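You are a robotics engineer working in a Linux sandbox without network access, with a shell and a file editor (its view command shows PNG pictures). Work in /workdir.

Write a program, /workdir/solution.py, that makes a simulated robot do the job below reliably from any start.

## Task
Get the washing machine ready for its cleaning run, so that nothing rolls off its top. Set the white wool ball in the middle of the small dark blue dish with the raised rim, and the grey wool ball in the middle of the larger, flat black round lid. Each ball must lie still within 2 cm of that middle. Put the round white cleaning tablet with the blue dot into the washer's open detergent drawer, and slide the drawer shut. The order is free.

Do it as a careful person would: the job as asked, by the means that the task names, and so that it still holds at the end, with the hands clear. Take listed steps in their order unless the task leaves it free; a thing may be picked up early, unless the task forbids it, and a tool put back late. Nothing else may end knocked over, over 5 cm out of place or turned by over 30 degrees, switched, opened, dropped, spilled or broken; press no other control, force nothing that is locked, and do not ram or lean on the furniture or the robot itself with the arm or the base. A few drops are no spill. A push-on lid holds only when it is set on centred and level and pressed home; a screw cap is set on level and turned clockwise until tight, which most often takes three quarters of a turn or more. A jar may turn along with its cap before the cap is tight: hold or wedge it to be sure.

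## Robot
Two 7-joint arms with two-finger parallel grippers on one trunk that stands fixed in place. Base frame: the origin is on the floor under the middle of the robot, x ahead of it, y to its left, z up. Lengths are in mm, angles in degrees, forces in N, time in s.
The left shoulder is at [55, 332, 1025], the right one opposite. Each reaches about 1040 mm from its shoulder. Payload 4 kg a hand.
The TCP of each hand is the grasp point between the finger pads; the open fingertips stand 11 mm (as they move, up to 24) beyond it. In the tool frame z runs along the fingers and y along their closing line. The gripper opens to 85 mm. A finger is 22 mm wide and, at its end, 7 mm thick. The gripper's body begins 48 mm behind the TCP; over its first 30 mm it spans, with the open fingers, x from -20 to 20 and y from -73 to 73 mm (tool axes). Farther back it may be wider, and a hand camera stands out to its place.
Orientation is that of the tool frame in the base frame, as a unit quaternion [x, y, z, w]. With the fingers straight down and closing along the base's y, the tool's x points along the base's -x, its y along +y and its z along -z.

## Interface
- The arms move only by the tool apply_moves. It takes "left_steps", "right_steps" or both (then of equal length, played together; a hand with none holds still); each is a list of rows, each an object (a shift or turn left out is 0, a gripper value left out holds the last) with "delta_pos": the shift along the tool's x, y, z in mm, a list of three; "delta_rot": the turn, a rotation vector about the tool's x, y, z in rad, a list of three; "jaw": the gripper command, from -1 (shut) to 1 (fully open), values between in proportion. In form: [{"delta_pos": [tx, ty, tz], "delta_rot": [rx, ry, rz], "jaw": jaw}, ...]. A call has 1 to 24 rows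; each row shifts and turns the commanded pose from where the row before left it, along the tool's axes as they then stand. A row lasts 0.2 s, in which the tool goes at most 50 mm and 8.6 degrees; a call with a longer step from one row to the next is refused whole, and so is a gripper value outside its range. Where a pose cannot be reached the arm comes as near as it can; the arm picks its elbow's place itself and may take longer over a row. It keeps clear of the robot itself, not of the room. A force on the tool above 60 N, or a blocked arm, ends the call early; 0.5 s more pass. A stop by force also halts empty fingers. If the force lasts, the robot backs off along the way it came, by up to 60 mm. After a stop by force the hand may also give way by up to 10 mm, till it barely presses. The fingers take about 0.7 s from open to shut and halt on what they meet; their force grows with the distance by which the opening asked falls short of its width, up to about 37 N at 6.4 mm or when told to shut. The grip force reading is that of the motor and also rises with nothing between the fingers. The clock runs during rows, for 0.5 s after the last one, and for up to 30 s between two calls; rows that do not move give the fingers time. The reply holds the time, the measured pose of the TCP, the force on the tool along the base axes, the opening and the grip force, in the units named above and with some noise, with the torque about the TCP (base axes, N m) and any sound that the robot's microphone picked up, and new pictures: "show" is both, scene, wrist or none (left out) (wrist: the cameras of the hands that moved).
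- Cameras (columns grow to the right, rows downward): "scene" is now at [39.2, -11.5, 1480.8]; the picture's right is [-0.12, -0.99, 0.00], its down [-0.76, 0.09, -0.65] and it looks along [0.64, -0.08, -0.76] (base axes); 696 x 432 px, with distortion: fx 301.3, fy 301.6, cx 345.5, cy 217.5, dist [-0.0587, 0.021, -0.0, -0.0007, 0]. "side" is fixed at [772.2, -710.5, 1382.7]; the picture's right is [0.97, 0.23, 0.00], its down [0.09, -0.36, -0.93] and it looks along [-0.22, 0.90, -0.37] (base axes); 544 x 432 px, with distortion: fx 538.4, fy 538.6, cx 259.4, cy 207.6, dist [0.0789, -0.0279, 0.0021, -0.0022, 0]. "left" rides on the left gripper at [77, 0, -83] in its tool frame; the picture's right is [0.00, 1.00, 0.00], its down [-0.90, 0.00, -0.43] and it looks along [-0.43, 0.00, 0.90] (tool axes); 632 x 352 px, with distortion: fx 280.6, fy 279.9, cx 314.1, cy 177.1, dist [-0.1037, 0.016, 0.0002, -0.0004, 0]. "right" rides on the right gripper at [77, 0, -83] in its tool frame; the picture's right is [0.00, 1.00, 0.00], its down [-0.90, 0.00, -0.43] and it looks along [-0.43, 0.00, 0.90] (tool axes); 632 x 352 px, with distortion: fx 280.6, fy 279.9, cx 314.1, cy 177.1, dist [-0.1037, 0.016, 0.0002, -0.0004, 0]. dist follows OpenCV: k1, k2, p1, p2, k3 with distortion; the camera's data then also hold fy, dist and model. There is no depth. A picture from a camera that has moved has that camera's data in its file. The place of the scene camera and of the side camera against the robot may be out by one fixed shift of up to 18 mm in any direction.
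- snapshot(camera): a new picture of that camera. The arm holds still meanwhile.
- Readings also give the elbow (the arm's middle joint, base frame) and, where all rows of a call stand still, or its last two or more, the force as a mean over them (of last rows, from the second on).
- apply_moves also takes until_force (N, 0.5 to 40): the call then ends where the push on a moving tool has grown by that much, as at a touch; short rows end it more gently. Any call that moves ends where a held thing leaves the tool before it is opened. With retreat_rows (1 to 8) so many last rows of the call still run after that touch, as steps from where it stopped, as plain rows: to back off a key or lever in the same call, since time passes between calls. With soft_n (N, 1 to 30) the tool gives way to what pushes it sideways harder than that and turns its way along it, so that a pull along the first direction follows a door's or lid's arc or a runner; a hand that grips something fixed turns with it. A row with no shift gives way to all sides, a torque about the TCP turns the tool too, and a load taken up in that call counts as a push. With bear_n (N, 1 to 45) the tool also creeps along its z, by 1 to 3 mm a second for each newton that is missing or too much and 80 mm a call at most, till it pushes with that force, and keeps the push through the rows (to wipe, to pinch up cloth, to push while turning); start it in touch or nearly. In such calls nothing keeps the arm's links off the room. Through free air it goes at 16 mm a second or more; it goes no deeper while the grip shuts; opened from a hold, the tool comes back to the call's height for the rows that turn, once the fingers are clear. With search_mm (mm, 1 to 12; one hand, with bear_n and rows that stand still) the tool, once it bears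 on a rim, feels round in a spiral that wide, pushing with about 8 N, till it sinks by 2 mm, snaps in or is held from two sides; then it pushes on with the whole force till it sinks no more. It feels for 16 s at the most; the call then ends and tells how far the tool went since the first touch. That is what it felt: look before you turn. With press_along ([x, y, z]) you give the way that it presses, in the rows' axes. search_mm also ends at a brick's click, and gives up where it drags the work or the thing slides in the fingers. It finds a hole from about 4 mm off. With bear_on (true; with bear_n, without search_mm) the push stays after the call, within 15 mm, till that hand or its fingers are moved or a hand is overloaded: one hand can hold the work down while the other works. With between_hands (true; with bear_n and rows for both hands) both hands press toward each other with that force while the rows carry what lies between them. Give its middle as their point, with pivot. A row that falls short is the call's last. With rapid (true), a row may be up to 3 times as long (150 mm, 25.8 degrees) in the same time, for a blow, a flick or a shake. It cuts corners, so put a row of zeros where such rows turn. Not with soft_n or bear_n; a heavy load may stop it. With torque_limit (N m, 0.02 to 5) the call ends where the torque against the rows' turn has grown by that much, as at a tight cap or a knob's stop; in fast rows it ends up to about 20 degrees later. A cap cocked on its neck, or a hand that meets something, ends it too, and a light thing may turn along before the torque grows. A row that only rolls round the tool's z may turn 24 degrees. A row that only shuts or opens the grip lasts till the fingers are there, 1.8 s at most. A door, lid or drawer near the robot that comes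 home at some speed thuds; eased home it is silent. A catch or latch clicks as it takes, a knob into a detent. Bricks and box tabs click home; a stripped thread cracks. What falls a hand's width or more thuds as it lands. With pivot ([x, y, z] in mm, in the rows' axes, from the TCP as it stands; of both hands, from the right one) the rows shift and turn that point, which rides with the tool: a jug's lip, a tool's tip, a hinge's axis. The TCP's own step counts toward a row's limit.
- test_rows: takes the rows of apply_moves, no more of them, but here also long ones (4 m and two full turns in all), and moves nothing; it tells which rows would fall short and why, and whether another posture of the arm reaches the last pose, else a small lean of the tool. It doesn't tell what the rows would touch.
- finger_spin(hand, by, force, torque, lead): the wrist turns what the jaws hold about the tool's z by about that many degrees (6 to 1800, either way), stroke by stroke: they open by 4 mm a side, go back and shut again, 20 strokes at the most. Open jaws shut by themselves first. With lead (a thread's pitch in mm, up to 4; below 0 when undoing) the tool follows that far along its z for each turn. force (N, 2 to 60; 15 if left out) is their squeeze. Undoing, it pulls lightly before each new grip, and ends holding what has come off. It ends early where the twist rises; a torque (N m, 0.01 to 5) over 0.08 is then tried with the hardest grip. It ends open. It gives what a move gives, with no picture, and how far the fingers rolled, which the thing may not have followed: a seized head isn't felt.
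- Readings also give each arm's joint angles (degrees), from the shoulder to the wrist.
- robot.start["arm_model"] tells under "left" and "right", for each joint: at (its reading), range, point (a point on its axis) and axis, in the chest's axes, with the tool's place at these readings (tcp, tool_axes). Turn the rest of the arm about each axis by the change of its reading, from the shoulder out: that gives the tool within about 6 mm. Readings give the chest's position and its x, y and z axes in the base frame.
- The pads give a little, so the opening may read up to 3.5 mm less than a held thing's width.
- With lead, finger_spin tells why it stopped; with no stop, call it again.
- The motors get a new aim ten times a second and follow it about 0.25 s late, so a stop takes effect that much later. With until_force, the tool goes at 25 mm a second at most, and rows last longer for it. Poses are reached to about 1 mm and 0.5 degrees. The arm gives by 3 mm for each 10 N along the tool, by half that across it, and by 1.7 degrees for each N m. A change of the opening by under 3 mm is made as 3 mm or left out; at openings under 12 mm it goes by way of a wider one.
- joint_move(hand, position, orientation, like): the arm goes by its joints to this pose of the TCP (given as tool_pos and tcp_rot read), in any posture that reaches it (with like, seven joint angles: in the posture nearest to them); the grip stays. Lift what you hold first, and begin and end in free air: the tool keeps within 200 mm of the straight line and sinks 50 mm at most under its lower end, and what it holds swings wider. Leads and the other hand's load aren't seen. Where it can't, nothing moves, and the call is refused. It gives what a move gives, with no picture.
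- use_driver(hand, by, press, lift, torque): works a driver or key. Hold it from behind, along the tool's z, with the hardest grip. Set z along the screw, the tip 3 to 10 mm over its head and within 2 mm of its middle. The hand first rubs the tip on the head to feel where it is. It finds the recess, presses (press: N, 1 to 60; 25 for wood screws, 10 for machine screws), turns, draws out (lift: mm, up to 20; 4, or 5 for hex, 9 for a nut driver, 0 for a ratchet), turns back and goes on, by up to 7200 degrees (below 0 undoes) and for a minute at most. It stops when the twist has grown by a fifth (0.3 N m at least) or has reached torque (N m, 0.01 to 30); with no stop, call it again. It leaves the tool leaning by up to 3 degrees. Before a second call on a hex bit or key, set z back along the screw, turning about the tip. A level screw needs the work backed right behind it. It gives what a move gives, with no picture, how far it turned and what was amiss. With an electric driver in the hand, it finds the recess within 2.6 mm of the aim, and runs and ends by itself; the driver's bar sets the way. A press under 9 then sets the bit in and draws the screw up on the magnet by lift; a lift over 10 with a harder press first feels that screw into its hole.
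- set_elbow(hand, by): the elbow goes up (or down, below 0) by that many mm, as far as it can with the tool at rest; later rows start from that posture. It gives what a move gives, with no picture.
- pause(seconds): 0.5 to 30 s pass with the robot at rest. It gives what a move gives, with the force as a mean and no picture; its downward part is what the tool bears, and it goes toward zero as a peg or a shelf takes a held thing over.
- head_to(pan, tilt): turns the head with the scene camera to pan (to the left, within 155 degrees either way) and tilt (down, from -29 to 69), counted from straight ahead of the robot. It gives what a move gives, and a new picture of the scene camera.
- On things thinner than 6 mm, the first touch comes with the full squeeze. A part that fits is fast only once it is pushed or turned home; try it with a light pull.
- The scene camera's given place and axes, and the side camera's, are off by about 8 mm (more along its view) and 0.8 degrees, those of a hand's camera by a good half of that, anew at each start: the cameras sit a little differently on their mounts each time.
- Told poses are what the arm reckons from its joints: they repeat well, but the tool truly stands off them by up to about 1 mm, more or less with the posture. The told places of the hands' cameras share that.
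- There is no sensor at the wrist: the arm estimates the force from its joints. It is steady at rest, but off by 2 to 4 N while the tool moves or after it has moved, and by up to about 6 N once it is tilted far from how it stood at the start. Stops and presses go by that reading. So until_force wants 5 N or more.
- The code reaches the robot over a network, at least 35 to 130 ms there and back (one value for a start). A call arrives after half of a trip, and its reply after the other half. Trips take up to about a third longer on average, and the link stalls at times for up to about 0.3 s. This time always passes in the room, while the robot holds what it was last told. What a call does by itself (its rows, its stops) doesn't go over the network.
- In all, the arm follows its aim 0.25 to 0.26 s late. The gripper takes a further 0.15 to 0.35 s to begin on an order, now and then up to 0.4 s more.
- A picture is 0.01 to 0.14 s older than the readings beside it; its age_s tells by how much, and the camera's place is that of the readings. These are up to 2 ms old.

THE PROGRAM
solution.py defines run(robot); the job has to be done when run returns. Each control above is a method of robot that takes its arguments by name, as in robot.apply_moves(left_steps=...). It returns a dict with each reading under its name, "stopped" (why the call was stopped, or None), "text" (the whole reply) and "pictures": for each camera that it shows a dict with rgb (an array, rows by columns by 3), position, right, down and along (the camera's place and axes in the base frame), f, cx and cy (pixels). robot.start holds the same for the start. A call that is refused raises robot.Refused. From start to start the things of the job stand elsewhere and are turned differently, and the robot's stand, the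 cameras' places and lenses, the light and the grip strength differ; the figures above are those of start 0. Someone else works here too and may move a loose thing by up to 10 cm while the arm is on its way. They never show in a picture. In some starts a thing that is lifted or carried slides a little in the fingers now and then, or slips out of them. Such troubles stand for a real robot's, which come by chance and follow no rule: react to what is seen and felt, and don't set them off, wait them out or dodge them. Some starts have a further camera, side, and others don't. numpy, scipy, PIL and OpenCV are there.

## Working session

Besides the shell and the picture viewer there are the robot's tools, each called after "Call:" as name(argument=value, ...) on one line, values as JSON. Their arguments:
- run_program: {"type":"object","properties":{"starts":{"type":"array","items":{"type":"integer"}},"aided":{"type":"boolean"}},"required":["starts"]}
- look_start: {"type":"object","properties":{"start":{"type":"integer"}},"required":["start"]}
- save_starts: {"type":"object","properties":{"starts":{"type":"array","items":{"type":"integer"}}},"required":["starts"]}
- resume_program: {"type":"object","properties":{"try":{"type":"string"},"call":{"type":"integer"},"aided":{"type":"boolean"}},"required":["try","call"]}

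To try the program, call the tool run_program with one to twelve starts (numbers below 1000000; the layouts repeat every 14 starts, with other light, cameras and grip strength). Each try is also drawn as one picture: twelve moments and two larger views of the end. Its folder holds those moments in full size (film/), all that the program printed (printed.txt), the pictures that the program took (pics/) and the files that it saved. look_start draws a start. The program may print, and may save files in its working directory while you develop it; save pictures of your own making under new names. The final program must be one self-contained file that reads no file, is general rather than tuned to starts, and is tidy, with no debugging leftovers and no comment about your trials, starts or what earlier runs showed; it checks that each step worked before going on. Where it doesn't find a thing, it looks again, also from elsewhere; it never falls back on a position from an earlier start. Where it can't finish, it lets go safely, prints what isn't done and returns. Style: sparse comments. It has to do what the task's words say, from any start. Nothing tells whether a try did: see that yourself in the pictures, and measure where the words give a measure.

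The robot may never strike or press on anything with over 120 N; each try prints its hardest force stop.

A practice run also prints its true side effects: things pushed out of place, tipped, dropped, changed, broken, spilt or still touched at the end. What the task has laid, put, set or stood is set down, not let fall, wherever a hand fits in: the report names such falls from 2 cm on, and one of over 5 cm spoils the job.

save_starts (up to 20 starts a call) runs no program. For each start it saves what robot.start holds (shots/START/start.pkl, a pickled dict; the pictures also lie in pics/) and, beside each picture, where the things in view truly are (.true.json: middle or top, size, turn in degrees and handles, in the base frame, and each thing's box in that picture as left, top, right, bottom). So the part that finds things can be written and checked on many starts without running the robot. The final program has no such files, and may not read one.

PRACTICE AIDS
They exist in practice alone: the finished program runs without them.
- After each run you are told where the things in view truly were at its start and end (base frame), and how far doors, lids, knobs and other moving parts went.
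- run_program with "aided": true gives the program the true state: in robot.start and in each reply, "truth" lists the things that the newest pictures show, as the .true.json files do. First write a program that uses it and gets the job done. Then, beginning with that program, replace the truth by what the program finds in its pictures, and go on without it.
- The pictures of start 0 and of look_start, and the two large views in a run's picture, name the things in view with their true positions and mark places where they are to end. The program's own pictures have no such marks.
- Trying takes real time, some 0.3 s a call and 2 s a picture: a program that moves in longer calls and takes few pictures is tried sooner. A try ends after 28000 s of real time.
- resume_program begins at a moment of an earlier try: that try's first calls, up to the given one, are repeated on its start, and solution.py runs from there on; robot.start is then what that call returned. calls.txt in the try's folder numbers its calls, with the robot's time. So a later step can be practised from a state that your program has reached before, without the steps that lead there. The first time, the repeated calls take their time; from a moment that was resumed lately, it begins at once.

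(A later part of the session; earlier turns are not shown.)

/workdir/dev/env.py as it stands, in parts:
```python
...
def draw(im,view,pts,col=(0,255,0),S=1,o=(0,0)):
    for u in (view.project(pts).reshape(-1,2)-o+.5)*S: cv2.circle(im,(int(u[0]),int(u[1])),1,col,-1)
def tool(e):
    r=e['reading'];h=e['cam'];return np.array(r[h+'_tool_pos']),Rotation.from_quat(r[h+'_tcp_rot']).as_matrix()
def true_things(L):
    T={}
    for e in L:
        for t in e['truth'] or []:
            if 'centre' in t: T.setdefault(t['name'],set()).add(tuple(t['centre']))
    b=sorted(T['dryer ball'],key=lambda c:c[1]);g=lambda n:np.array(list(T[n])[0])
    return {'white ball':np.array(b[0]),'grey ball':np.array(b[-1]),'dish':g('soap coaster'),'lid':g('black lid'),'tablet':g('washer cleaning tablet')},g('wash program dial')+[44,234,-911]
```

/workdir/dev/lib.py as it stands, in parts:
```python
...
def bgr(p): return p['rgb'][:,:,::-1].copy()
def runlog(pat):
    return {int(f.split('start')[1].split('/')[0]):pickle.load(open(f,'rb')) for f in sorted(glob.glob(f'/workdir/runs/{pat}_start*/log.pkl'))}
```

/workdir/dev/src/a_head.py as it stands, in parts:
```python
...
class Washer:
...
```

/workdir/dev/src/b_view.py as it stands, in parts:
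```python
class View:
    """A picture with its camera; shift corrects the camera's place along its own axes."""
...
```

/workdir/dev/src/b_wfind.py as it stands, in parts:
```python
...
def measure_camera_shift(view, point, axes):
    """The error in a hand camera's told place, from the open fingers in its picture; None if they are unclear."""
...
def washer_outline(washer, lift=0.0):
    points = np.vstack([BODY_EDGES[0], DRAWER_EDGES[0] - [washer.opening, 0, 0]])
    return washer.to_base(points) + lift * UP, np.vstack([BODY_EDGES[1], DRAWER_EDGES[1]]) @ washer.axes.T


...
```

```bash
cd /workdir; ls -la . dev dev/src runs; cat dev/src/a_head.py; cat dev/src/b_view.py
```

```text
.:
total 44
drwxr-xr-x  7 agent agent  4096 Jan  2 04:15 .
drwxr-xr-x 22 root  root   4096 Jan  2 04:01 ..
drwxr-xr-x  3 agent agent  4096 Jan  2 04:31 dev
drwxr-xr-x  2 agent agent  4096 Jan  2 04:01 pics
drwxr-xr-x 15 agent agent  4096 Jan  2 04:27 runs
drwxr-xr-x 22 agent agent  4096 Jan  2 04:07 shots
-rw-r--r--  1 agent agent 13838 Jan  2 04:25 solution.py
drwxr-xr-x  3 agent agent  4096 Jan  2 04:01 start0

dev:
total 7248
drwxr-xr-x 3 agent agent    4096 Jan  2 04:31 .
drwxr-xr-x 7 agent agent    4096 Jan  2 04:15 ..
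-rw-r--r-- 1 agent agent    2277 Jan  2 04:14 base.py
-rw-r--r-- 1 agent agent   26144 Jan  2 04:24 cloud0.npy
-rw-r--r-- 1 agent agent     857 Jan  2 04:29 env.py
-rw-r--r-- 1 agent agent    2428 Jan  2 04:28 lib.py
-rw-r--r-- 1 agent agent 1774014 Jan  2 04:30 m0.png
-rw-r--r-- 1 agent agent 2739631 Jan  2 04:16 m1.png
-rw-r--r-- 1 agent agent 2808264 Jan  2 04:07 m2.png
-rw-r--r-- 1 agent agent     575 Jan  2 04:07 mont.py
drwxr-xr-x 2 agent agent    4096 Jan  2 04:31 src
-rw-r--r-- 1 agent agent     851 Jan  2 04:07 summ.py
-rw-r--r-- 1 agent agent     597 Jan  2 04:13 t1.py
-rw-r--r-- 1 agent agent     996 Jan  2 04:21 t2.py
-rw-r--r-- 1 agent agent    1844 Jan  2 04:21 t3.py
-rw-r--r-- 1 agent agent     820 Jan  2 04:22 t4.py
-rw-r--r-- 1 agent agent    1643 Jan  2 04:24 t5.py
-rw-r--r-- 1 agent agent    1648 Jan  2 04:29 t6.py
-rw-r--r-- 1 agent agent    2315 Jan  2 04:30 t7.py
-rw-r--r-- 1 agent agent     989 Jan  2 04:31 t8.py

dev/src:
total 44
drwxr-xr-x 2 agent agent 4096 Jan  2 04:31 .
drwxr-xr-x 3 agent agent 4096 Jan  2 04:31 ..
-rw-r--r-- 1 agent agent 3523 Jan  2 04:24 a_head.py
-rw-r--r-- 1 agent agent 6875 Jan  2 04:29 b_view.py
-rw-r--r-- 1 agent agent 4149 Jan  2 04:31 b_wfind.py
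-rw-r--r-- 1 agent agent 9073 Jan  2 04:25 c_motion.py
-rw-r--r-- 1 agent agent 1242 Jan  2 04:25 x_collect.py

runs:
total 60
drwxr-xr-x 15 agent agent 4096 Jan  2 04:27 .
drwxr-xr-x  7 agent agent 4096 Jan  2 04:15 ..
drwxr-xr-x  4 agent agent 4096 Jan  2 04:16 002_start0
drwxr-xr-x  4 agent agent 4096 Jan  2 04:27 003_start14
drwxr-xr-x  4 agent agent 4096 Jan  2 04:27 003_start15
drwxr-xr-x  4 agent agent 4096 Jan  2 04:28 003_start16
drwxr-xr-x  4 agent agent 4096 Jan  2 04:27 003_start17
drwxr-xr-x  4 agent agent 4096 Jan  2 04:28 003_start18
drwxr-xr-x  4 agent agent 4096 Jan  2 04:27 003_start19
drwxr-xr-x  4 agent agent 4096 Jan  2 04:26 003_start20
drwxr-xr-x  4 agent agent 4096 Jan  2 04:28 003_start21
drwxr-xr-x  4 agent agent 4096 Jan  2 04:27 003_start22
drwxr-xr-x  4 agent agent 4096 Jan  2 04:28 003_start23
drwxr-xr-x  4 agent agent 4096 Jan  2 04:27 003_start24
drwxr-xr-x  4 agent agent 4096 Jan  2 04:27 003_start25
"""Get the washer ready: tablet into the drawer, drawer shut, each wool ball onto its rest.

Lengths are in mm, angles in degrees, forces in N. A hand pose is
[x, y, z, lean toward x, lean toward y, yaw of the camera's side].
"""
from itertools import product

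import cv2
import numpy as np
from scipy.optimize import least_squares
from scipy.spatial import cKDTree
from scipy.spatial.transform import Rotation

UP = np.array([0.0, 0.0, 1.0])

# The washer. Its frame lies on the drawer's middle line, under the front edge of the top.
TOP = 970.0
TOP_EXTENT = np.array([[0.0, -577.0], [725.0, 112.0]])
DRAWER_FLOOR = 868.0
DRAWER_TRAVEL = 170.0
HANDLE_X, HANDLE_Z = -74.0, 878.0
WASHER_BODY = ((-50, -577, 0), (725, 112, TOP))
FURNITURE = [((135, 158, 0), (900, 1000, 2500)),      # cupboard and side wall
             ((0, -1400, 0), (900, -577, 930))]       # dryer

# Radius, height, and the height of the face that a thing can lie on.
SIZES = {'white ball': (33.0, 66.0, 0.0), 'grey ball': (33.0, 66.0, 0.0), 'tablet': (22.0, 18.0, 0.0),
         'dish': (56.0, 18.0, 4.0), 'lid': (72.0, 12.0, 12.0)}
RESTS = {'grey ball': 'lid', 'white ball': 'dish'}
BALL_RADIUS = 33.0

# The hand as spheres (x, y, z, radius) in the tool frame.
FULL_OPENING = 85.0
HAND_BODY = np.array([
    (0, 0, -72, 26), (0, 30, -72, 22), (0, -30, -72, 22), (0, 53, -62, 21), (0, -53, -62, 21),
    (0, 45, -90, 21), (0, -45, -90, 21), (0, 0, -118, 42), (0, 0, -155, 45), (0, 0, -195, 45),
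    (0, 0, -235, 46), (0, 0, -275, 48), (0, 0, -310, 52), (-43, 0, -96, 17), (-43, 0, -116, 17),
    (85, 0, -96, 21), (55, 0, -115, 14), (66, 25, -157, 27), (66, -25, -157, 27)], float)


class Setback(Exception):
    """A step did not work out."""


def unit(v):
    return v / np.maximum(np.linalg.norm(v, axis=-1, keepdims=True), 1e-9)


def flat_distance(a, b):
    return float(np.linalg.norm(np.asarray(a)[:2] - np.asarray(b)[:2]))


def lean_rotation(lean):
    lean = np.reshape(lean, (-1, 2))
    return Rotation.from_rotvec(np.c_[lean[:, 1], -lean[:, 0], np.zeros(len(lean))], degrees=True)


def tool_axes(pose):
    flat = np.reshape(pose, (-1, 6))
    turn = lean_rotation(flat[:, 3:5]) * Rotation.from_euler('z', flat[:, 5:], degrees=True)
    return (turn.as_matrix() * [1, -1, -1]).reshape(np.shape(pose)[:-1] + (3, 3))


def make_pose(point, tilt=0.0, heading=0.0, roll=0.0):
    angle = np.radians(heading)
    return np.array([*point, tilt * np.cos(angle), tilt * np.sin(angle), heading + roll], float)


def shifted(pose, by):
    return pose + np.r_[by, 0.0, 0.0, 0.0]


def backed_off(pose, distance):
    moved = np.array(pose, float)
    moved[..., :3] -= distance * tool_axes(pose)[..., 2]
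    return moved


def subdivide(poses, step, turn):
    """The poses along a path, without the first, at most step and turn apart."""
    out = []
    for a, b in zip(poses[:-1], poses[1:]):
        change = b - a
        count = max(np.linalg.norm(change[:3]) / step, np.linalg.norm(change[3:]) / turn, 1)
        out.extend(np.linspace(a, b, int(np.ceil(count)) + 1)[1:])
    return np.array(out)


class Washer:
    def __init__(self, x, y, yaw, opening):
        self.origin = np.array([x, y, 0.0])
        self.yaw = yaw
        self.opening = opening
        self.axes = Rotation.from_euler('z', yaw, degrees=True).as_matrix()

    def to_base(self, points):
        return np.asarray(points, float) @ self.axes.T + self.origin

    def to_local(self, points):
        return (np.asarray(points, float) - self.origin) @ self.axes


class View:
    """A picture with its camera; shift corrects the camera's place along its own axes."""

    def __init__(self, picture, shift=None):
        self.axes = np.array([picture['right'], picture['down'], picture['along']], float)
        self.position = np.array(picture['position'], float)
        if shift is not None:
            self.position += shift @ self.axes
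        self.focal = np.array([picture['f'], picture.get('fy', picture['f'])], float)
        self.middle = np.array([picture['cx'], picture['cy']], float)
        self.distortion = np.array(picture.get('dist', np.zeros(5)), float)
        self.rgb = cv2.GaussianBlur(np.asarray(picture['rgb'], np.float32), (0, 0), 0.7)
        self.grey = self.rgb.mean(2)
        self.open = np.ones(self.grey.shape, np.float32)

    def project(self, points):
        local = (np.asarray(points, float) - self.position) @ self.axes.T
        x, y = (local[..., i] / np.maximum(local[..., 2], 1.0) for i in (0, 1))
        k1, k2, p1, p2, k3 = self.distortion
        r2 = np.minimum(x * x + y * y, 3.0)
        gain = 1 + r2 * (k1 + r2 * (k2 + r2 * k3))
        bent = np.stack([x * gain + 2 * p1 * x * y + p2 * (r2 + 2 * x * x),
                         y * gain + 2 * p2 * x * y + p1 * (r2 + 2 * y * y)], axis=-1)
        return np.clip(bent * self.focal + self.middle, -5000, 5000)

    def rays(self, pixels):
        """Directions with unit depth."""
        plain = (np.reshape(pixels, (-1, 1, 2)) - self.middle) / self.focal
        straight = cv2.undistortPointsIter(plain, np.eye(3), self.distortion, None, None,
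                                           (cv2.TERM_CRITERIA_COUNT, 20, 0))[:, 0]
        return (np.c_[straight, np.ones(len(straight))] @ self.axes).reshape(np.shape(pixels)[:-1] + (3,))

    def on_level(self, pixel, height):
        ray = self.rays(pixel)
        return self.position + ray * (height - self.position[2]) / ray[2]

    def scale(self, points):
        """Pixels for each mm at these points."""
        return self.focal[0] / np.maximum((np.asarray(points) - self.position) @ self.axes[2], 30.0)

    def hide(self, points):
        hull = cv2.convexHull(np.round(self.project(points)).astype(np.int32))
        cv2.fillConvexPoly(self.open, hull, 0.0)

    def sees(self, pixels):
        return sample(self.open, pixels) > 0.99

    def slopes(self, blur):
        """The direction of the edges as a doubled angle, faded out where they are faint."""
        smooth = cv2.GaussianBlur(np.log(self.grey + 12), (0, 0), blur)
        gx, gy = (cv2.Sobel(smooth, cv2.CV_32F, i, 1 - i, scale=blur / 8) for i in (1, 0))
        return np.dstack([gx * gx - gy * gy, 2 * gx * gy]) / (gx * gx + gy * gy + 0.012 ** 2)[..., None]


def sample(image, pixels):
    flat = np.reshape(pixels, (-1, 2)).astype(np.float32)
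    grid = np.pad(flat, ((0, -len(flat) % 256), (0, 0))).reshape(-1, 256, 2)
    values = cv2.remap(image, grid, None, cv2.INTER_LINEAR).reshape(-1, *image.shape[2:])
    return values[:len(flat)].reshape(np.shape(pixels)[:-1] + image.shape[2:])


def image_edges(view, points, tangents):
    """Pixels of an outline and its normals there."""
    pixels = view.project(points)
    along = unit(view.project(points + tangents) - pixels)
    return pixels, np.stack([-along[..., 1], along[..., 0]], axis=-1)


def outline_score(view, slopes, points, tangents):
    """How well edges run along each outline, -1 to 1; hidden parts count for less."""
    pixels, normals = image_edges(view, points, tangents)
    seen = view.sees(pixels)
    nx, ny = normals[..., 0], normals[..., 1]
    slope = sample(slopes, pixels)
    match = slope[..., 0] * (nx * nx - ny * ny) + slope[..., 1] * 2 * nx * ny
    return (match * seen).sum(-1) / np.sqrt(np.maximum(seen.sum(-1), 1) * seen.shape[-1])


def fit_outline(view, outline, guess, reach, polarity=0):
    """Fits the parameters of outline() to the edges within reach (pixels).

    Returns them, the share of the outline that is in sight, and the share of that which lies on an edge.
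    """
    values = np.array(guess, float)
    for span in (reach, max(reach / 2, 2.5), 2.5):
        pixels, normals = image_edges(view, *outline(values))
        offsets = np.arange(-span - 1, span + 1.01, 0.5)
        lines = pixels[:, None] + offsets[:, None] * normals[:, None]
        seen = view.sees(lines).all(1)
        if seen.sum() < 8:
            return values, 0.0, 0.0
        profile = sample(view.grey, lines)
        steps = (profile[:, 4:] - profile[:, :-4]) / (profile.max(1, keepdims=True) + 12)
        steps = np.maximum(polarity * steps, 0) if polarity else np.abs(steps)
        offsets = offsets[2:-2]
        peak = (steps * np.exp(-0.5 * (offsets / span) ** 2)).argmax(1)
        near = np.abs(offsets - offsets[peak][:, None]) <= 1.5
        strength = (steps * near).max(1)
        weights = (np.maximum(steps - 0.7 * strength[:, None], 0) + 1e-9) * near
        edges = pixels + normals * ((weights * offsets).sum(1) / weights.sum(1))[:, None]
        trust = seen * np.minimum(strength / 0.12, 1)

        def misses(trial):
            return np.sum((view.project(outline(trial)[0]) - edges) * normals, axis=1)

        start = values
        values = least_squares(lambda trial: np.r_[trust * misses(trial), 0.02 * (trial - start)], start,
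                               loss='cauchy', f_scale=span / 4, max_nfev=15).x
    on_edge = seen & (np.abs(misses(values)) < 1.2) & (strength > 0.03)
    return values, seen.mean(), on_edge.sum() / seen.sum()


def line_outline(lines, spacing):
    points, tangents = [], []
    for a, b in np.array(lines, float):
        count = max(int(np.linalg.norm(b - a) / spacing), 2)
        points.extend(a + (b - a) * (np.arange(count)[:, None] + 0.5) / count)
        tangents.extend([unit(b - a)] * count)
    return np.array(points), np.array(tangents)


def round_outline(name, centres, eye, count=48):
    """The silhouette of a ball or an upright cylinder, seen from the eye."""
    radius, height, _ = SIZES[name]
    angles = np.linspace(0, 2 * np.pi, count, endpoint=False)[:, None]
    centres = np.asarray(centres)[..., None, :]
    toward = eye - centres
    if name in RESTS:
        axis = unit(toward)
        first = unit(np.cross(axis, [0.0, 1.0, 0.0]))
        outward = np.cos(angles) * first + np.sin(angles) * np.cross(axis, first)
        ratio = np.minimum(radius / np.linalg.norm(toward, axis=-1, keepdims=True), 0.9)
        return centres + radius * (ratio * axis + np.sqrt(1 - ratio ** 2) * outward), np.cross(axis, outward)
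    outward = np.cos(angles) * [1, 0, 0] + np.sin(angles) * [0, 1, 0]
    wall_in_sight = np.sum(outward * toward, axis=-1, keepdims=True) > radius
    points = centres + radius * outward + np.where(wall_in_sight, -0.5, 0.5) * height * UP
    return points, np.broadcast_to(np.cross(UP, outward), points.shape)
```

```bash
cd /workdir; cat dev/src/b_wfind.py; cat dev/src/c_motion.py; cat dev/src/x_collect.py
```

```text
def mirrored(lines):
    return lines + [((b[0], -b[1], b[2]), (a[0], -a[1], a[2])) for a, b in lines]


DISPLAY = [(-21.5, -375, 943), (-21.5, -475, 943), (-32, -475, 911), (-32, -375, 911)]
BODY_EDGES = [np.concatenate(parts) for parts in zip(
    line_outline([((-30, 113, 967), (700, 113, 967)), ((725, 100, 968), (725, -400, 968)),
                  ((-47, -110, 853), (-47, -560, 853))], 22),
    line_outline([((0, -95, 950), (0, 95, 950)), ((-5, -100, 960), (-45, -100, 855))], 10),
    line_outline(list(zip(DISPLAY, DISPLAY[1:] + DISPLAY[:1])), 7))]
DRAWER_EDGES = line_outline(mirrored([
    ((3, 0, 958), (3, 92, 958)), ((-50, 52, 850), (-50, 92, 850)), ((-15, 97, 952), (-48, 97, 856)),
    ((-80, 0, 877), (-80, 38, 877)), ((-68, 0, 877), (-68, 32, 877)), ((-70, 50, 878), (-52, 50, 882))]), 7)
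FINGER_EDGES = line_outline(mirrored([
    ((10.5, -48.2, 8.2), (10.5, -44.2, 8.2)), ((6.5, -42.65, 10.6), (-6.5, -42.65, 10.6)),
    ((-10.7, -42.65, 6), (-10.7, -42.65, -20))]), 1)


def lattice(span, step, dimensions=2):
    ticks = np.arange(-span, span + step / 2, step)
    return np.array(list(product(ticks, repeat=dimensions)))


def measure_camera_shift(view, point, axes):
    """The error in a hand camera's told place, from the open fingers in its picture; None if they are unclear."""
    points, tangents = point + FINGER_EDGES[0] @ axes.T, FINGER_EDGES[1] @ axes.T
    shifts = lattice(15, 1.5, 3)
    pixels, normals = image_edges(view, points - (shifts @ view.axes)[:, None], tangents)
    light = np.log(view.grey + 12)
    contrast = np.tanh(sample(light, pixels - 2.5 * normals) - sample(light, pixels + 2.5 * normals)).mean(1)
    shift, _, support = fit_outline(view, lambda s: (points - s @ view.axes, tangents),
                                    shifts[contrast.argmax()], 4, polarity=-1)
    return shift if support > 0.85 else None


def washer_outline(washer, lift=0.0):
    points = np.vstack([BODY_EDGES[0], DRAWER_EDGES[0] - [washer.opening, 0, 0]])
    return washer.to_base(points) + lift * UP, np.vstack([BODY_EDGES[1], DRAWER_EDGES[1]]) @ washer.axes.T


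def find_opening(view, washer, lift=0.0):
    """How far the drawer stands open, and how well the picture bears that out."""
    def outline(opening):
        return (washer.to_base(DRAWER_EDGES[0] - np.multiply.outer(opening, [1, 0, 0]) + lift * UP),
                DRAWER_EDGES[1] @ washer.axes.T)

    openings = np.arange(-6, DRAWER_TRAVEL + 6, 2.0)
    best = openings[outline_score(view, view.slopes(1.5), *outline(openings[:, None])).argmax()]
    (opening,), _, support = fit_outline(view, outline, [best], 3)
    return opening, support


def find_washer(view, around, span, step, yaws, level_known):
    """The washer within span of a place, or None."""
    slopes = view.slopes(2.2)
    places = np.asarray(around)[:2] + lattice(span, step)
    best = (-1.0, None)
    for yaw in yaws:
        turned = Washer(0, 0, yaw, 0)
        points = turned.to_base(BODY_EDGES[0]) + np.pad(places, ((0, 0), (0, 1)))[:, None]
        score = outline_score(view, slopes, points, BODY_EDGES[1] @ turned.axes.T)
        if score.max() > best[0]:
            best = (score.max(), Washer(*places[score.argmax()], yaw, 0))
    rough = best[1]

    def outline(values):
        return washer_outline(Washer(*values[:4]), 0.0 if level_known else values[4])

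    guess = [*rough.origin[:2], rough.yaw, find_opening(view, rough)[0], 0.0]
    for reach in (8, 4):
        guess, seen, support = fit_outline(view, outline, guess, reach)
        guess[3] = find_opening(view, Washer(*guess[:4]), guess[4])[0]
    DEBUG.append((best[0], seen, support, guess))
    return Washer(*guess[:4]) if seen > 0.4 and support > 0.5 else None


def measure_scene_shift(view, washer):
    """The error in the scene camera's told place, from the washer as a hand has seen it."""
    points, tangents = washer_outline(washer)
    shifts = lattice(42, 6, 3)
    score = outline_score(view, view.slopes(2.2), points - (shifts @ view.axes)[:, None], tangents)
    return fit_outline(view, lambda s: (points - s @ view.axes, tangents), shifts[score.argmax()], 5)[0]


DEBUG = []
class Arm:
    def __init__(self, robot, side):
        self.robot = robot
        self.side = side
        self.reading = robot.start
        self.camera_shift = None
        self.held = None
        model = robot.start['arm_model'][side]
        chest = np.array(robot.start['chest position'], float)
        points = np.array(model['point'], float) + chest
        self.shoulder = np.r_[points[0, :2], points[1, 2]]
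        self.upper = np.linalg.norm(points[3] - points[1])
        self.fore = np.linalg.norm(points[5] - points[3])
        self.hand = np.linalg.norm(model['tcp'] + chest - points[5])
        self.roll_sign = np.sign(np.dot(model['axis'][6], model['tcp'] + chest - points[5]))

    def read(self, name):
        return np.array(self.reading[f'{self.side}_{name}'], float)

    @property
    def axes(self):
        return Rotation.from_quat(self.read('tcp_rot')).as_matrix()

    @property
    def pose(self):
        point, axes = self.read('tool_pos'), self.axes
        lean = np.degrees(np.arccos(np.clip(-axes[2, 2], -1, 1))) * unit(axes[:2, 2])
        side = lean_rotation(lean).inv().apply(axes[:, 0])[0]
        expected = self.bearing(point) - self.roll_sign * self.read('joint angles')[6]
        yaw = expected + (np.degrees(np.arctan2(side[1], side[0])) - expected + 180) % 360 - 180
        return np.r_[point, lean, yaw]

    def bearing(self, point):
        offset = np.asarray(point)[..., :2] - self.shoulder[:2]
        return np.degrees(np.arctan2(offset[..., 1], offset[..., 0]))

    def links(self, poses, axes):
        """Elbow and wrist with the elbow up, and the slack to the nearest joint limit."""
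        wrist = poses[:, :3] - self.hand * axes[:, :, 2]
        span = np.linalg.norm(wrist - self.shoulder, axis=1)
        line = unit(wrist - self.shoulder)
        along = (span ** 2 + self.upper ** 2 - self.fore ** 2) / (2 * span)
        height = np.sqrt(np.maximum(self.upper ** 2 - along ** 2, 0))
        elbow = self.shoulder + along[:, None] * line + height[:, None] * unit(UP - line[:, 2:] * line)
        forearm = unit(wrist - elbow)
        hinge = np.cross(forearm, axes[:, :, 2])
        bend = np.degrees(np.arctan2(np.sum(hinge * unit(np.cross(UP, line)), 1),
                                     np.sum(forearm * axes[:, :, 2], 1)))
        roll = np.abs(poses[:, 5] - self.bearing(wrist))
        slack = np.min([self.upper + self.fore - 4 - span, span - 260,
                        2 * (bend - 6), 3 * (116 - bend), 2 * (172 - roll)], axis=0)
        return elbow, wrist, slack

    def rows(self, path, step):
        here, axes, rows = self.read('tool_pos'), self.axes, []
        for pose in subdivide([self.pose, *path], step, min(7.5, step / 3)):
            goal = tool_axes(pose)
            rows.append({'delta_pos': ((pose[:3] - here) @ axes).tolist(),
                         'delta_rot': Rotation.from_matrix(axes.T @ goal).as_rotvec().tolist()})
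            here, axes = pose[:3], goal
        return rows

    def play(self, rows, **options):
        """Returns why the rows ended early, or None."""
        for first in range(0, len(rows), 24):
            self.reading = self.robot.apply_moves(**{f'{self.side}_steps': rows[first:first + 24]}, **options)
            if self.reading['stopped']:
                return self.reading['stopped']
        return None

    def move(self, *path, step=40.0, **options):
        stopped = self.play(self.rows(path, step), **options)
        if stopped:
            raise Setback(f'the {self.side} arm was stopped: {stopped}')
        if np.linalg.norm(self.pose[:3] - path[-1][:3]) > 12:
            raise Setback(f'the {self.side} arm fell short')

    def feel(self, goal, force, step):
        """Moves until something pushes back; tells whether it did."""
        return self.play(self.rows([goal], step), until_force=force) is not None

    def set_opening(self, width):
        self.play([{'jaw': float(np.clip(2 * width / FULL_OPENING - 1, -1, 1))}])


def box_distance(points, low, high):
    outside = np.maximum(np.subtract(low, points), points - np.asarray(high))
    return np.linalg.norm(np.maximum(outside, 0), axis=-1) + np.minimum(outside.max(-1), 0)


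class Room:
    """What the hands keep clear of, and the choice of grasps and routes."""

    def __init__(self, washer):
        self.washer = washer
        self.things = {}
        self.set_clutter(np.empty((0, 3)))

    def set_clutter(self, points):
        self.clutter = points
        columns = [points - [0, 0, drop] for drop in np.arange(0, 400, 15)]
        filled = np.concatenate(columns)
        self.tree = cKDTree(np.unique(np.round(filled[filled[:, 2] > TOP] / 8), axis=0) * 8)

    def note(self, name, centre):
        self.things[name] = centre
        own = np.linalg.norm((self.clutter - centre)[:, :2], axis=1) < SIZES[name][0] + 22
        own &= self.clutter[:, 2] < centre[2] + SIZES[name][1] / 2 + 22
        if own.any():
            self.set_clutter(self.clutter[~own])

    def margins(self, arm, poses, opening, ignore=()):
        """For each pose, the least of the clearances and of the joints' slack."""
        axes = tool_axes(poses)
        elbow, wrist, slack = arm.links(poses, axes)
        tips = [(0, side * (opening / 2 + out), z, 11) for side in (-1, 1) for out, z in ((0, 6), (2, -12), (8, -32))]
        if arm.held:
            radius = SIZES[arm.held][0]
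            tips.append((0, 0, 0, radius) if arm.held in RESTS else (0, 0, 6, radius))
        spheres = np.vstack([tips, HAND_BODY])
        centres = poses[:, None, :3] + np.einsum('nij,kj->nki', axes, spheres[:, :3])
        share = np.linspace(0.2, 1, 5)[:, None]
        centres = np.concatenate([centres, wrist[:, None] + share * (elbow - wrist)[:, None]], axis=1)
        radii = np.r_[spheres[:, 3], [50.0] * 5]
        body = np.arange(len(radii)) >= len(tips)

        local = self.washer.to_local(centres)
        gaps = [self.tree.query(centres, distance_upper_bound=100)[0] - radii]
        gaps += [box_distance(local, *box) - radii for box in FURNITURE]
        gaps.append(np.where(body, 2 * (box_distance(local, *WASHER_BODY) - radii), np.inf))
        for name, centre in self.things.items():
            radius, height, _ = SIZES[name]
            offset = centres - centre
            if name in RESTS:
                gap = np.linalg.norm(offset, axis=-1) - radius - radii
            else:
                section = np.stack([np.linalg.norm(offset[..., :2], axis=-1), offset[..., 2]], axis=-1)
                gap = 2 * (box_distance(section, (-radius, -height), (radius, height / 2)) - radii)
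            if name not in ignore:
                gaps.append(gap)
            elif name not in RESTS:
                gaps.append(np.where(body, gap, np.inf))
        return np.minimum(np.min(gaps, axis=(0, 2)), slack)

    def best_pose(self, arm, point, opening, ignore, tilts, rolls, approach):
        """The roomiest, most upright way to bring the TCP to the point: (cost, pose)."""
        options = np.array([(tilt, swing, roll) for tilt, swing, roll in product(tilts, range(-40, 41, 5), rolls)
                            if tilt or not swing])
        poses = np.array([make_pose(point, tilt, arm.bearing(point) + swing, roll) for tilt, swing, roll in options])
        stages = [poses, shifted(poses, 32 * UP)] + [backed_off(poses, part * approach) for part in (0.5, 1)]
        margin = np.min([self.margins(arm, stage, opening, ignore) for stage in stages], axis=0)
        cost = np.abs(options) @ [0.4, 0.1, 0.1] + 0.1 * np.maximum(32 - margin, 0) ** 2
        cost[margin < 1] = np.inf
        return cost.min(), poses[cost.argmin()]

    def route(self, arm, goal, opening, ignore=(), start=None):
        """The shortest roomy path to the goal, with up to two points on the way."""
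        start = arm.pose if start is None else start
        ends = self.margins(arm, np.array([start, goal]), opening, ignore)
        inward = unit((arm.shoulder - (start[:3] + goal[:3]) / 2) * [1, 1, 0])
        across = np.cross(UP, unit((goal - start)[:3]))
        paths = [[start, goal]]
        for share, rise, back, aside in product((0.05, 0.3), (0, 45, 100, 170, 250), (0, 90, 180), (0, -70, 70, -140, 140)):
            detour = rise * UP + back * inward + aside * across
            paths.append([start, *(shifted(start + t * (goal - start), detour) for t in (share, 1 - share)), goal])
        lengths = [np.linalg.norm(np.diff(path, axis=0)[:, :3], axis=1).sum() for path in paths]
        best, best_cost = None, np.inf
        for index in np.argsort(lengths):
            if lengths[index] >= best_cost:
                break
            margin = self.margins(arm, subdivide(paths[index], 15, 5), opening, ignore).min()
            cost = lengths[index] + 12 * max(min(30, ends.min()) - margin, 0)
            if margin > min(2, ends.min() - 3) and cost < best_cost:
                best, best_cost = paths[index], cost
        if best is None:
            raise Setback(f'no clear way for the {arm.side} arm')
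        return best[1:]


import pickle
def run(robot):
    log=[]
    arms={h:Arm(robot,h) for h in('left','right')}
    L,R=arms['left'],arms['right']
    t=[t for t in robot.start['truth'] if t['name']=='wash program dial'][0]
    w=Washer(t['centre'][0]+44,t['centre'][1]+234,0,125)
    def snap(a,tag):
        r=robot.snapshot(camera=a.side); log.append(dict(tag=tag,cam=a.side,pic=r['pictures'][a.side],truth=r.get('truth'),reading={k:v for k,v in a.reading.items() if k not in('pictures','truth')}))
        print(tag,a.pose.round(1),a.read('joint angles'),a.links(a.pose[None],tool_axes(a.pose[None]))[2])
    try:
        R.move(make_pose((330,-500,1230),20,-25)); L.move(make_pose((320,500,1230),20,25))
        r=robot.head_to(pan=0,tilt=45); log.append(dict(tag='scene',cam='scene',pic=r['pictures']['scene'],truth=r.get('truth')))
        L.move(make_pose(w.to_base((-130,0,1130)),35,0)); snap(L,'drawer')
        for k,p in enumerate([(90,-170,1235),(90,-230,1235),(110,-200,1290),(90,-260,1290)]):
            L.move(make_pose(w.to_base(p),60,-15)); snap(L,'top%d'%k)
        L.move(make_pose((320,500,1230),20,25))
        R.move(make_pose(w.to_base((60,-480,1130)),10,0,120)); snap(R,'tab')
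    finally:
        pickle.dump(log,open('log.pkl','wb'))
```

```bash
cd /workdir; cat dev/lib.py dev/env.py dev/t3.py dev/t5.py dev/t8.py
```

```text
import pickle,json,glob,numpy as np,cv2
from scipy.spatial.transform import Rotation as Rot
def load(i): return pickle.load(open(f'/workdir/shots/{i}/start.pkl','rb'))
def truth(i):
    out={}
    for f in glob.glob(f'/workdir/shots/{i}/pics/*.true.json'):
        for t in json.load(open(f))['things']:
            t.pop('box',None); out[json.dumps(t)]=t
    return list(out.values())
def woff(i):
    t=[t for t in truth(i) if t['name']=='wash program dial'][0]
    return np.array(t['centre'])-[441,-7,911]
def KD(p): return np.array([[p['f'],0,p['cx']],[0,p.get('fy',p['f']),p['cy']],[0,0,1.]]),np.array(p.get('dist',np.zeros(5)),float)
def RC(p): return np.array([p['right'],p['down'],p['along']],float)
def proj(p,X):
    X=np.asarray(X,float).reshape(-1,3); K,D=KD(p)
    Y=(X-p['position'])@RC(p).T
    return cv2.projectPoints(Y,np.zeros(3),np.zeros(3),K,D)[0].reshape(-1,2)
def ray(p,uv):
    K,D=KD(p); uv=np.asarray(uv,float).reshape(-1,1,2)
    n=cv2.undistortPointsIter(uv,K,D,None,None,(3,50,1e-9)).reshape(-1,2)
    d=np.c_[n,np.ones(len(n))]@RC(p)
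    return d/np.linalg.norm(d,axis=1)[:,None]
def onz(p,uv,z):
    d=ray(p,uv); return p['position']+d*((z-p['position'][2])/d[:,2])[:,None]
def tri(obs):
    A=np.zeros((3,3));b=np.zeros(3);L=[]
    for p,uv,off in obs:
        d=ray(p,uv)[0];o=np.array(p['position'])-off;M=np.eye(3)-np.outer(d,d);A+=M;b+=M@o;L.append((M,o))
    X=np.linalg.solve(A,b)
    return X.round(1),[round(float(np.linalg.norm(M@(X-o))),1) for M,o in L]
def crop(im,x0,y0,x1,y1,s,grid=20):
    c=cv2.resize(im[y0:y1,x0:x1],None,fx=s,fy=s,interpolation=cv2.INTER_CUBIC)
    for x in range((x0//grid+1)*grid,x1,grid):
        X=int((x-x0+.5)*s);cv2.line(c,(X,0),(X,8),(0,255,0),1);cv2.putText(c,str(x),(X-12,20),0,.38,(0,255,0),1)
    for y in range((y0//grid+1)*grid,y1,grid):
        Y=int((y-y0+.5)*s);cv2.line(c,(0,Y),(8,Y),(0,255,0),1);cv2.putText(c,str(y),(10,Y+4),0,.38,(0,255,0),1)
    return c
def tile(ims,n):
    H=max(i.shape[0] for i in ims);W=max(i.shape[1] for i in ims)
    ims=[cv2.copyMakeBorder(i,0,H-i.shape[0],0,W-i.shape[1],0) for i in ims]
    while len(ims)%n: ims.append(ims[0]*0)
    return np.vstack([np.hstack(ims[i:i+n]) for i in range(0,len(ims),n)])
def bgr(p): return p['rgb'][:,:,::-1].copy()
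def runlog(pat):
    return {int(f.split('start')[1].split('/')[0]):pickle.load(open(f,'rb')) for f in sorted(glob.glob(f'/workdir/runs/{pat}_start*/log.pkl'))}
import lib,glob,pickle,time
from lib import tile,runlog
for f in sorted(glob.glob('/workdir/dev/src/[a-e]_*.py')): exec(open(f).read(),globals())
def draw(im,view,pts,col=(0,255,0),S=1,o=(0,0)):
    for u in (view.project(pts).reshape(-1,2)-o+.5)*S: cv2.circle(im,(int(u[0]),int(u[1])),1,col,-1)
def tool(e):
    r=e['reading'];h=e['cam'];return np.array(r[h+'_tool_pos']),Rotation.from_quat(r[h+'_tcp_rot']).as_matrix()
def true_things(L):
    T={}
    for e in L:
        for t in e['truth'] or []:
            if 'centre' in t: T.setdefault(t['name'],set()).add(tuple(t['centre']))
    b=sorted(T['dryer ball'],key=lambda c:c[1]);g=lambda n:np.array(list(T[n])[0])
    return {'white ball':np.array(b[0]),'grey ball':np.array(b[-1]),'dish':g('soap coaster'),'lid':g('black lid'),'tablet':g('washer cleaning tablet')},g('wash program dial')+[44,234,-911]
from lib import *
import time
L=pickle.load(open('/workdir/runs/002_start0/log.pkl','rb'))
P=[l[2]['pictures'][l[1]] for l in L]
def pr(p,X):
    Y=(X-p['position']).astype(np.float32)@RC(p).T.astype(np.float32)
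    x=Y[...,0]/Y[...,2];y=Y[...,1]/Y[...,2];r=x*x+y*y;k1,k2,p1,p2,k3=map(float,p['dist'])
    g=1+r*(k1+r*k2)
    return (p['f']*(x*g+2*p1*x*y+p2*(r+2*x*x))+p['cx']),(p['fy']*(y*g+p1*(r+2*y*y)+2*p2*x*y)+p['cy'])
def feat(p):
    im=cv2.GaussianBlur(p['rgb'].astype(np.float32),(0,0),.8)
    return im-cv2.GaussianBlur(im,(0,0),3)
t=time.time()
ref=P[7];oth=[P[6],P[8],P[9]]
H,W=ref['rgb'].shape[:2]
uv=np.stack(np.meshgrid(np.arange(W),np.arange(H)),-1).reshape(-1,2)
d=ray(ref,uv).reshape(H,W,3).astype(np.float32)
F=feat(ref);Fo=[feat(o) for o in oth]
box=lambda a:cv2.boxFilter(a,-1,(7,7))
S=lambda a:a[...,0]+a[...,1]+a[...,2]
e0=box(S(F*F))
inv=np.linspace(1/1000,1/150,100)
sc=np.zeros((len(inv),H,W),np.float32)
for k,q in enumerate(inv):
    X=ref['position']+d/q;s=[]
    for o,f in zip(oth,Fo):
        u,v=pr(o,X);g=cv2.remap(f,u,v,cv2.INTER_LINEAR)
        s.append(box(S(F*g))/np.sqrt((e0+10)*(box(S(g*g))+10)))
    s=np.array(s);sc[k]=(s.sum(0)-s.min(0))/2*0.7+0.3*s.mean(0)
k=sc.argmax(0);b=sc.max(0)
X=ref['position']+d/inv[k][...,None]
ok=(b>.8)&(k>0)&(k<len(inv)-1)&(e0>60)
print(time.time()-t,ok.sum())
col=cv2.applyColorMap(np.clip((X[...,2]-950)/300*255,0,255).astype(np.uint8),cv2.COLORMAP_JET)
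im=bgr(ref)//2;im[ok]=col[ok]
top=np.zeros((800,800,3),np.uint8);Q=X[ok];o=np.argsort(Q[:,2])
for q,c in zip(Q[o],col[ok][o]):
    if q[2]>990: cv2.circle(top,(int(420-q[1]),int(1250-q[0])),1,c.tolist(),-1)
for x in range(500,1250,100): cv2.putText(top,str(x),(0,1250-x),0,.4,(255,255,255))
for y in range(-300,400,100): cv2.putText(top,str(y),(420-y,790),0,.4,(255,255,255))
cv2.imwrite('m0.png',tile([im,top],2))
exec(open('src/a_head.py').read()+open('src/c_motion.py').read())
import lib,pickle,time,types,os
if not os.path.exists('cloud0.npy'):
    src=open('t3.py').read(); g={}; exec(src,g); Q=g['Q']; Q=Q[Q[:,2]>TOP+25]
    c,n=np.unique(np.round(Q/10),axis=0,return_counts=True); np.save('cloud0.npy',c[n>=6]*10)
C=np.load('cloud0.npy'); 
for b in ([829,166],[729,246],[548,-26],[523,-276]): C=C[np.linalg.norm(C[:,:2]-b,axis=1)>62]
print(len(C))
for i in range(14):
    s=lib.load(i); rob=types.SimpleNamespace(start=s); off=lib.woff(i)
    arms=[Arm(rob,h) for h in('left','right')]
    room=Room(Washer(485+off[0],227+off[1],0,125)); room.set_clutter(C+off)
    T=lib.truth(i); balls=sorted([t['centre'] for t in T if t['name']=='dryer ball'],key=lambda c:c[1])
    g=lambda n:np.array([t['centre'] for t in T if t['name']==n][0])
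    for n,c in (('white ball',balls[0]),('grey ball',balls[1]),('dish',g('soap coaster')),('lid',g('black lid'))): room.things[n]=np.array(c)
    print(i,[a.pose.round()[3:].tolist() for a in arms])
    for n,r in RESTS.items():
        for a in arms:
            t=time.time()
            c,p=room.best_pose(a,room.things[n],85,[n],range(0,76,5),(0,-20,20),90)
            dst=np.r_[room.things[r][:2],TOP+SIZES[r][2]+33]
            c2,p2=room.best_pose(a,dst,85,[n,r],range(0,76,5),(0,),90)
            f=lambda c,p,ig:'inf' if c==np.inf else f'cost {c:.0f} tilt {np.hypot(*p[3:5]):.0f} sw {np.degrees(np.arctan2(p[4],p[3]))-a.bearing(p):.0f} yaw {p[5]:.0f} m {room.margins(a,p[None],85,ig)[0]:.0f}'
            print('   ',n,a.side,f(c,p,[n]),'|',f(c2,p2,[n,r]))
        room.things[n]=dst
print(time.time()-t)
from env import *
R=runlog('003')
def hide_fingers(v,p,A,w=85):
    for s in(-1,1):
        for xs,ys,zs in (((-13,13),(w/2-2,w/2+11),(-30,13+(85-w)*.25)),((-15,15),(w/2+3,w/2+18),(-30,5+(85-w)*.25)),((-20,20),(w/2-2,80),(-60,-22+(85-w)*.25))):
            v.hide(p+np.array(list(product(xs,np.multiply(s,ys),zs)))@A.T)
for s,L in R.items():
    T,o=true_things(L);E={e['tag']:e for e in L}
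    t=time.time();v=View(E['scene']['pic'])
    w=find_washer(v,(540,200),260,10,range(-12,13,4),False);d=DEBUG[-1]
    print(s,'scene %.2f %.2f %.2f'%d[:3],(d[3]-[o[0],o[1],0,125,0]).round(1).tolist(),end=' ')
    sh=measure_camera_shift(View(E['top3']['pic']),*tool(E['top3']))
    v2=View(E['drawer']['pic'],sh);hide_fingers(v2,*tool(E['drawer']))
    w2=find_washer(v2,w.origin,48,4,[w.yaw],True);d=DEBUG[-1]
    print('hand %.2f %.2f %.2f'%d[:3],(d[3]-[o[0],o[1],0,125,0]).round(1).tolist(),np.round(find_opening(v2,w2)[1],2),(measure_scene_shift(v,w2)@v.axes).round(),round(time.time()-t,1))
```

```bash
cd /workdir/dev; cat > t9.py <<'EOF'
from env import *
import sys
R=runlog('003')
ims=[]
for s in (14,20):
    L=R[s];T,o=true_things(L);E={e['tag']:e for e in L}
    sh=measure_camera_shift(View(E['top3']['pic']),*tool(E['top3']))
    v=View(E['drawer']['pic'],sh)
    w=Washer(o[0],o[1],0,125)
    S=2.5
    im=cv2.resize(lib.bgr(E['drawer']['pic']),None,fx=S,fy=S,interpolation=cv2.INTER_CUBIC)
    draw(im,v,washer_outline(w)[0],(0,0,255),S)
    ims.append(im)
cv2.imwrite('m0.png',np.vstack(ims))
EOF
python t9.py
```

```text
(no output)
```

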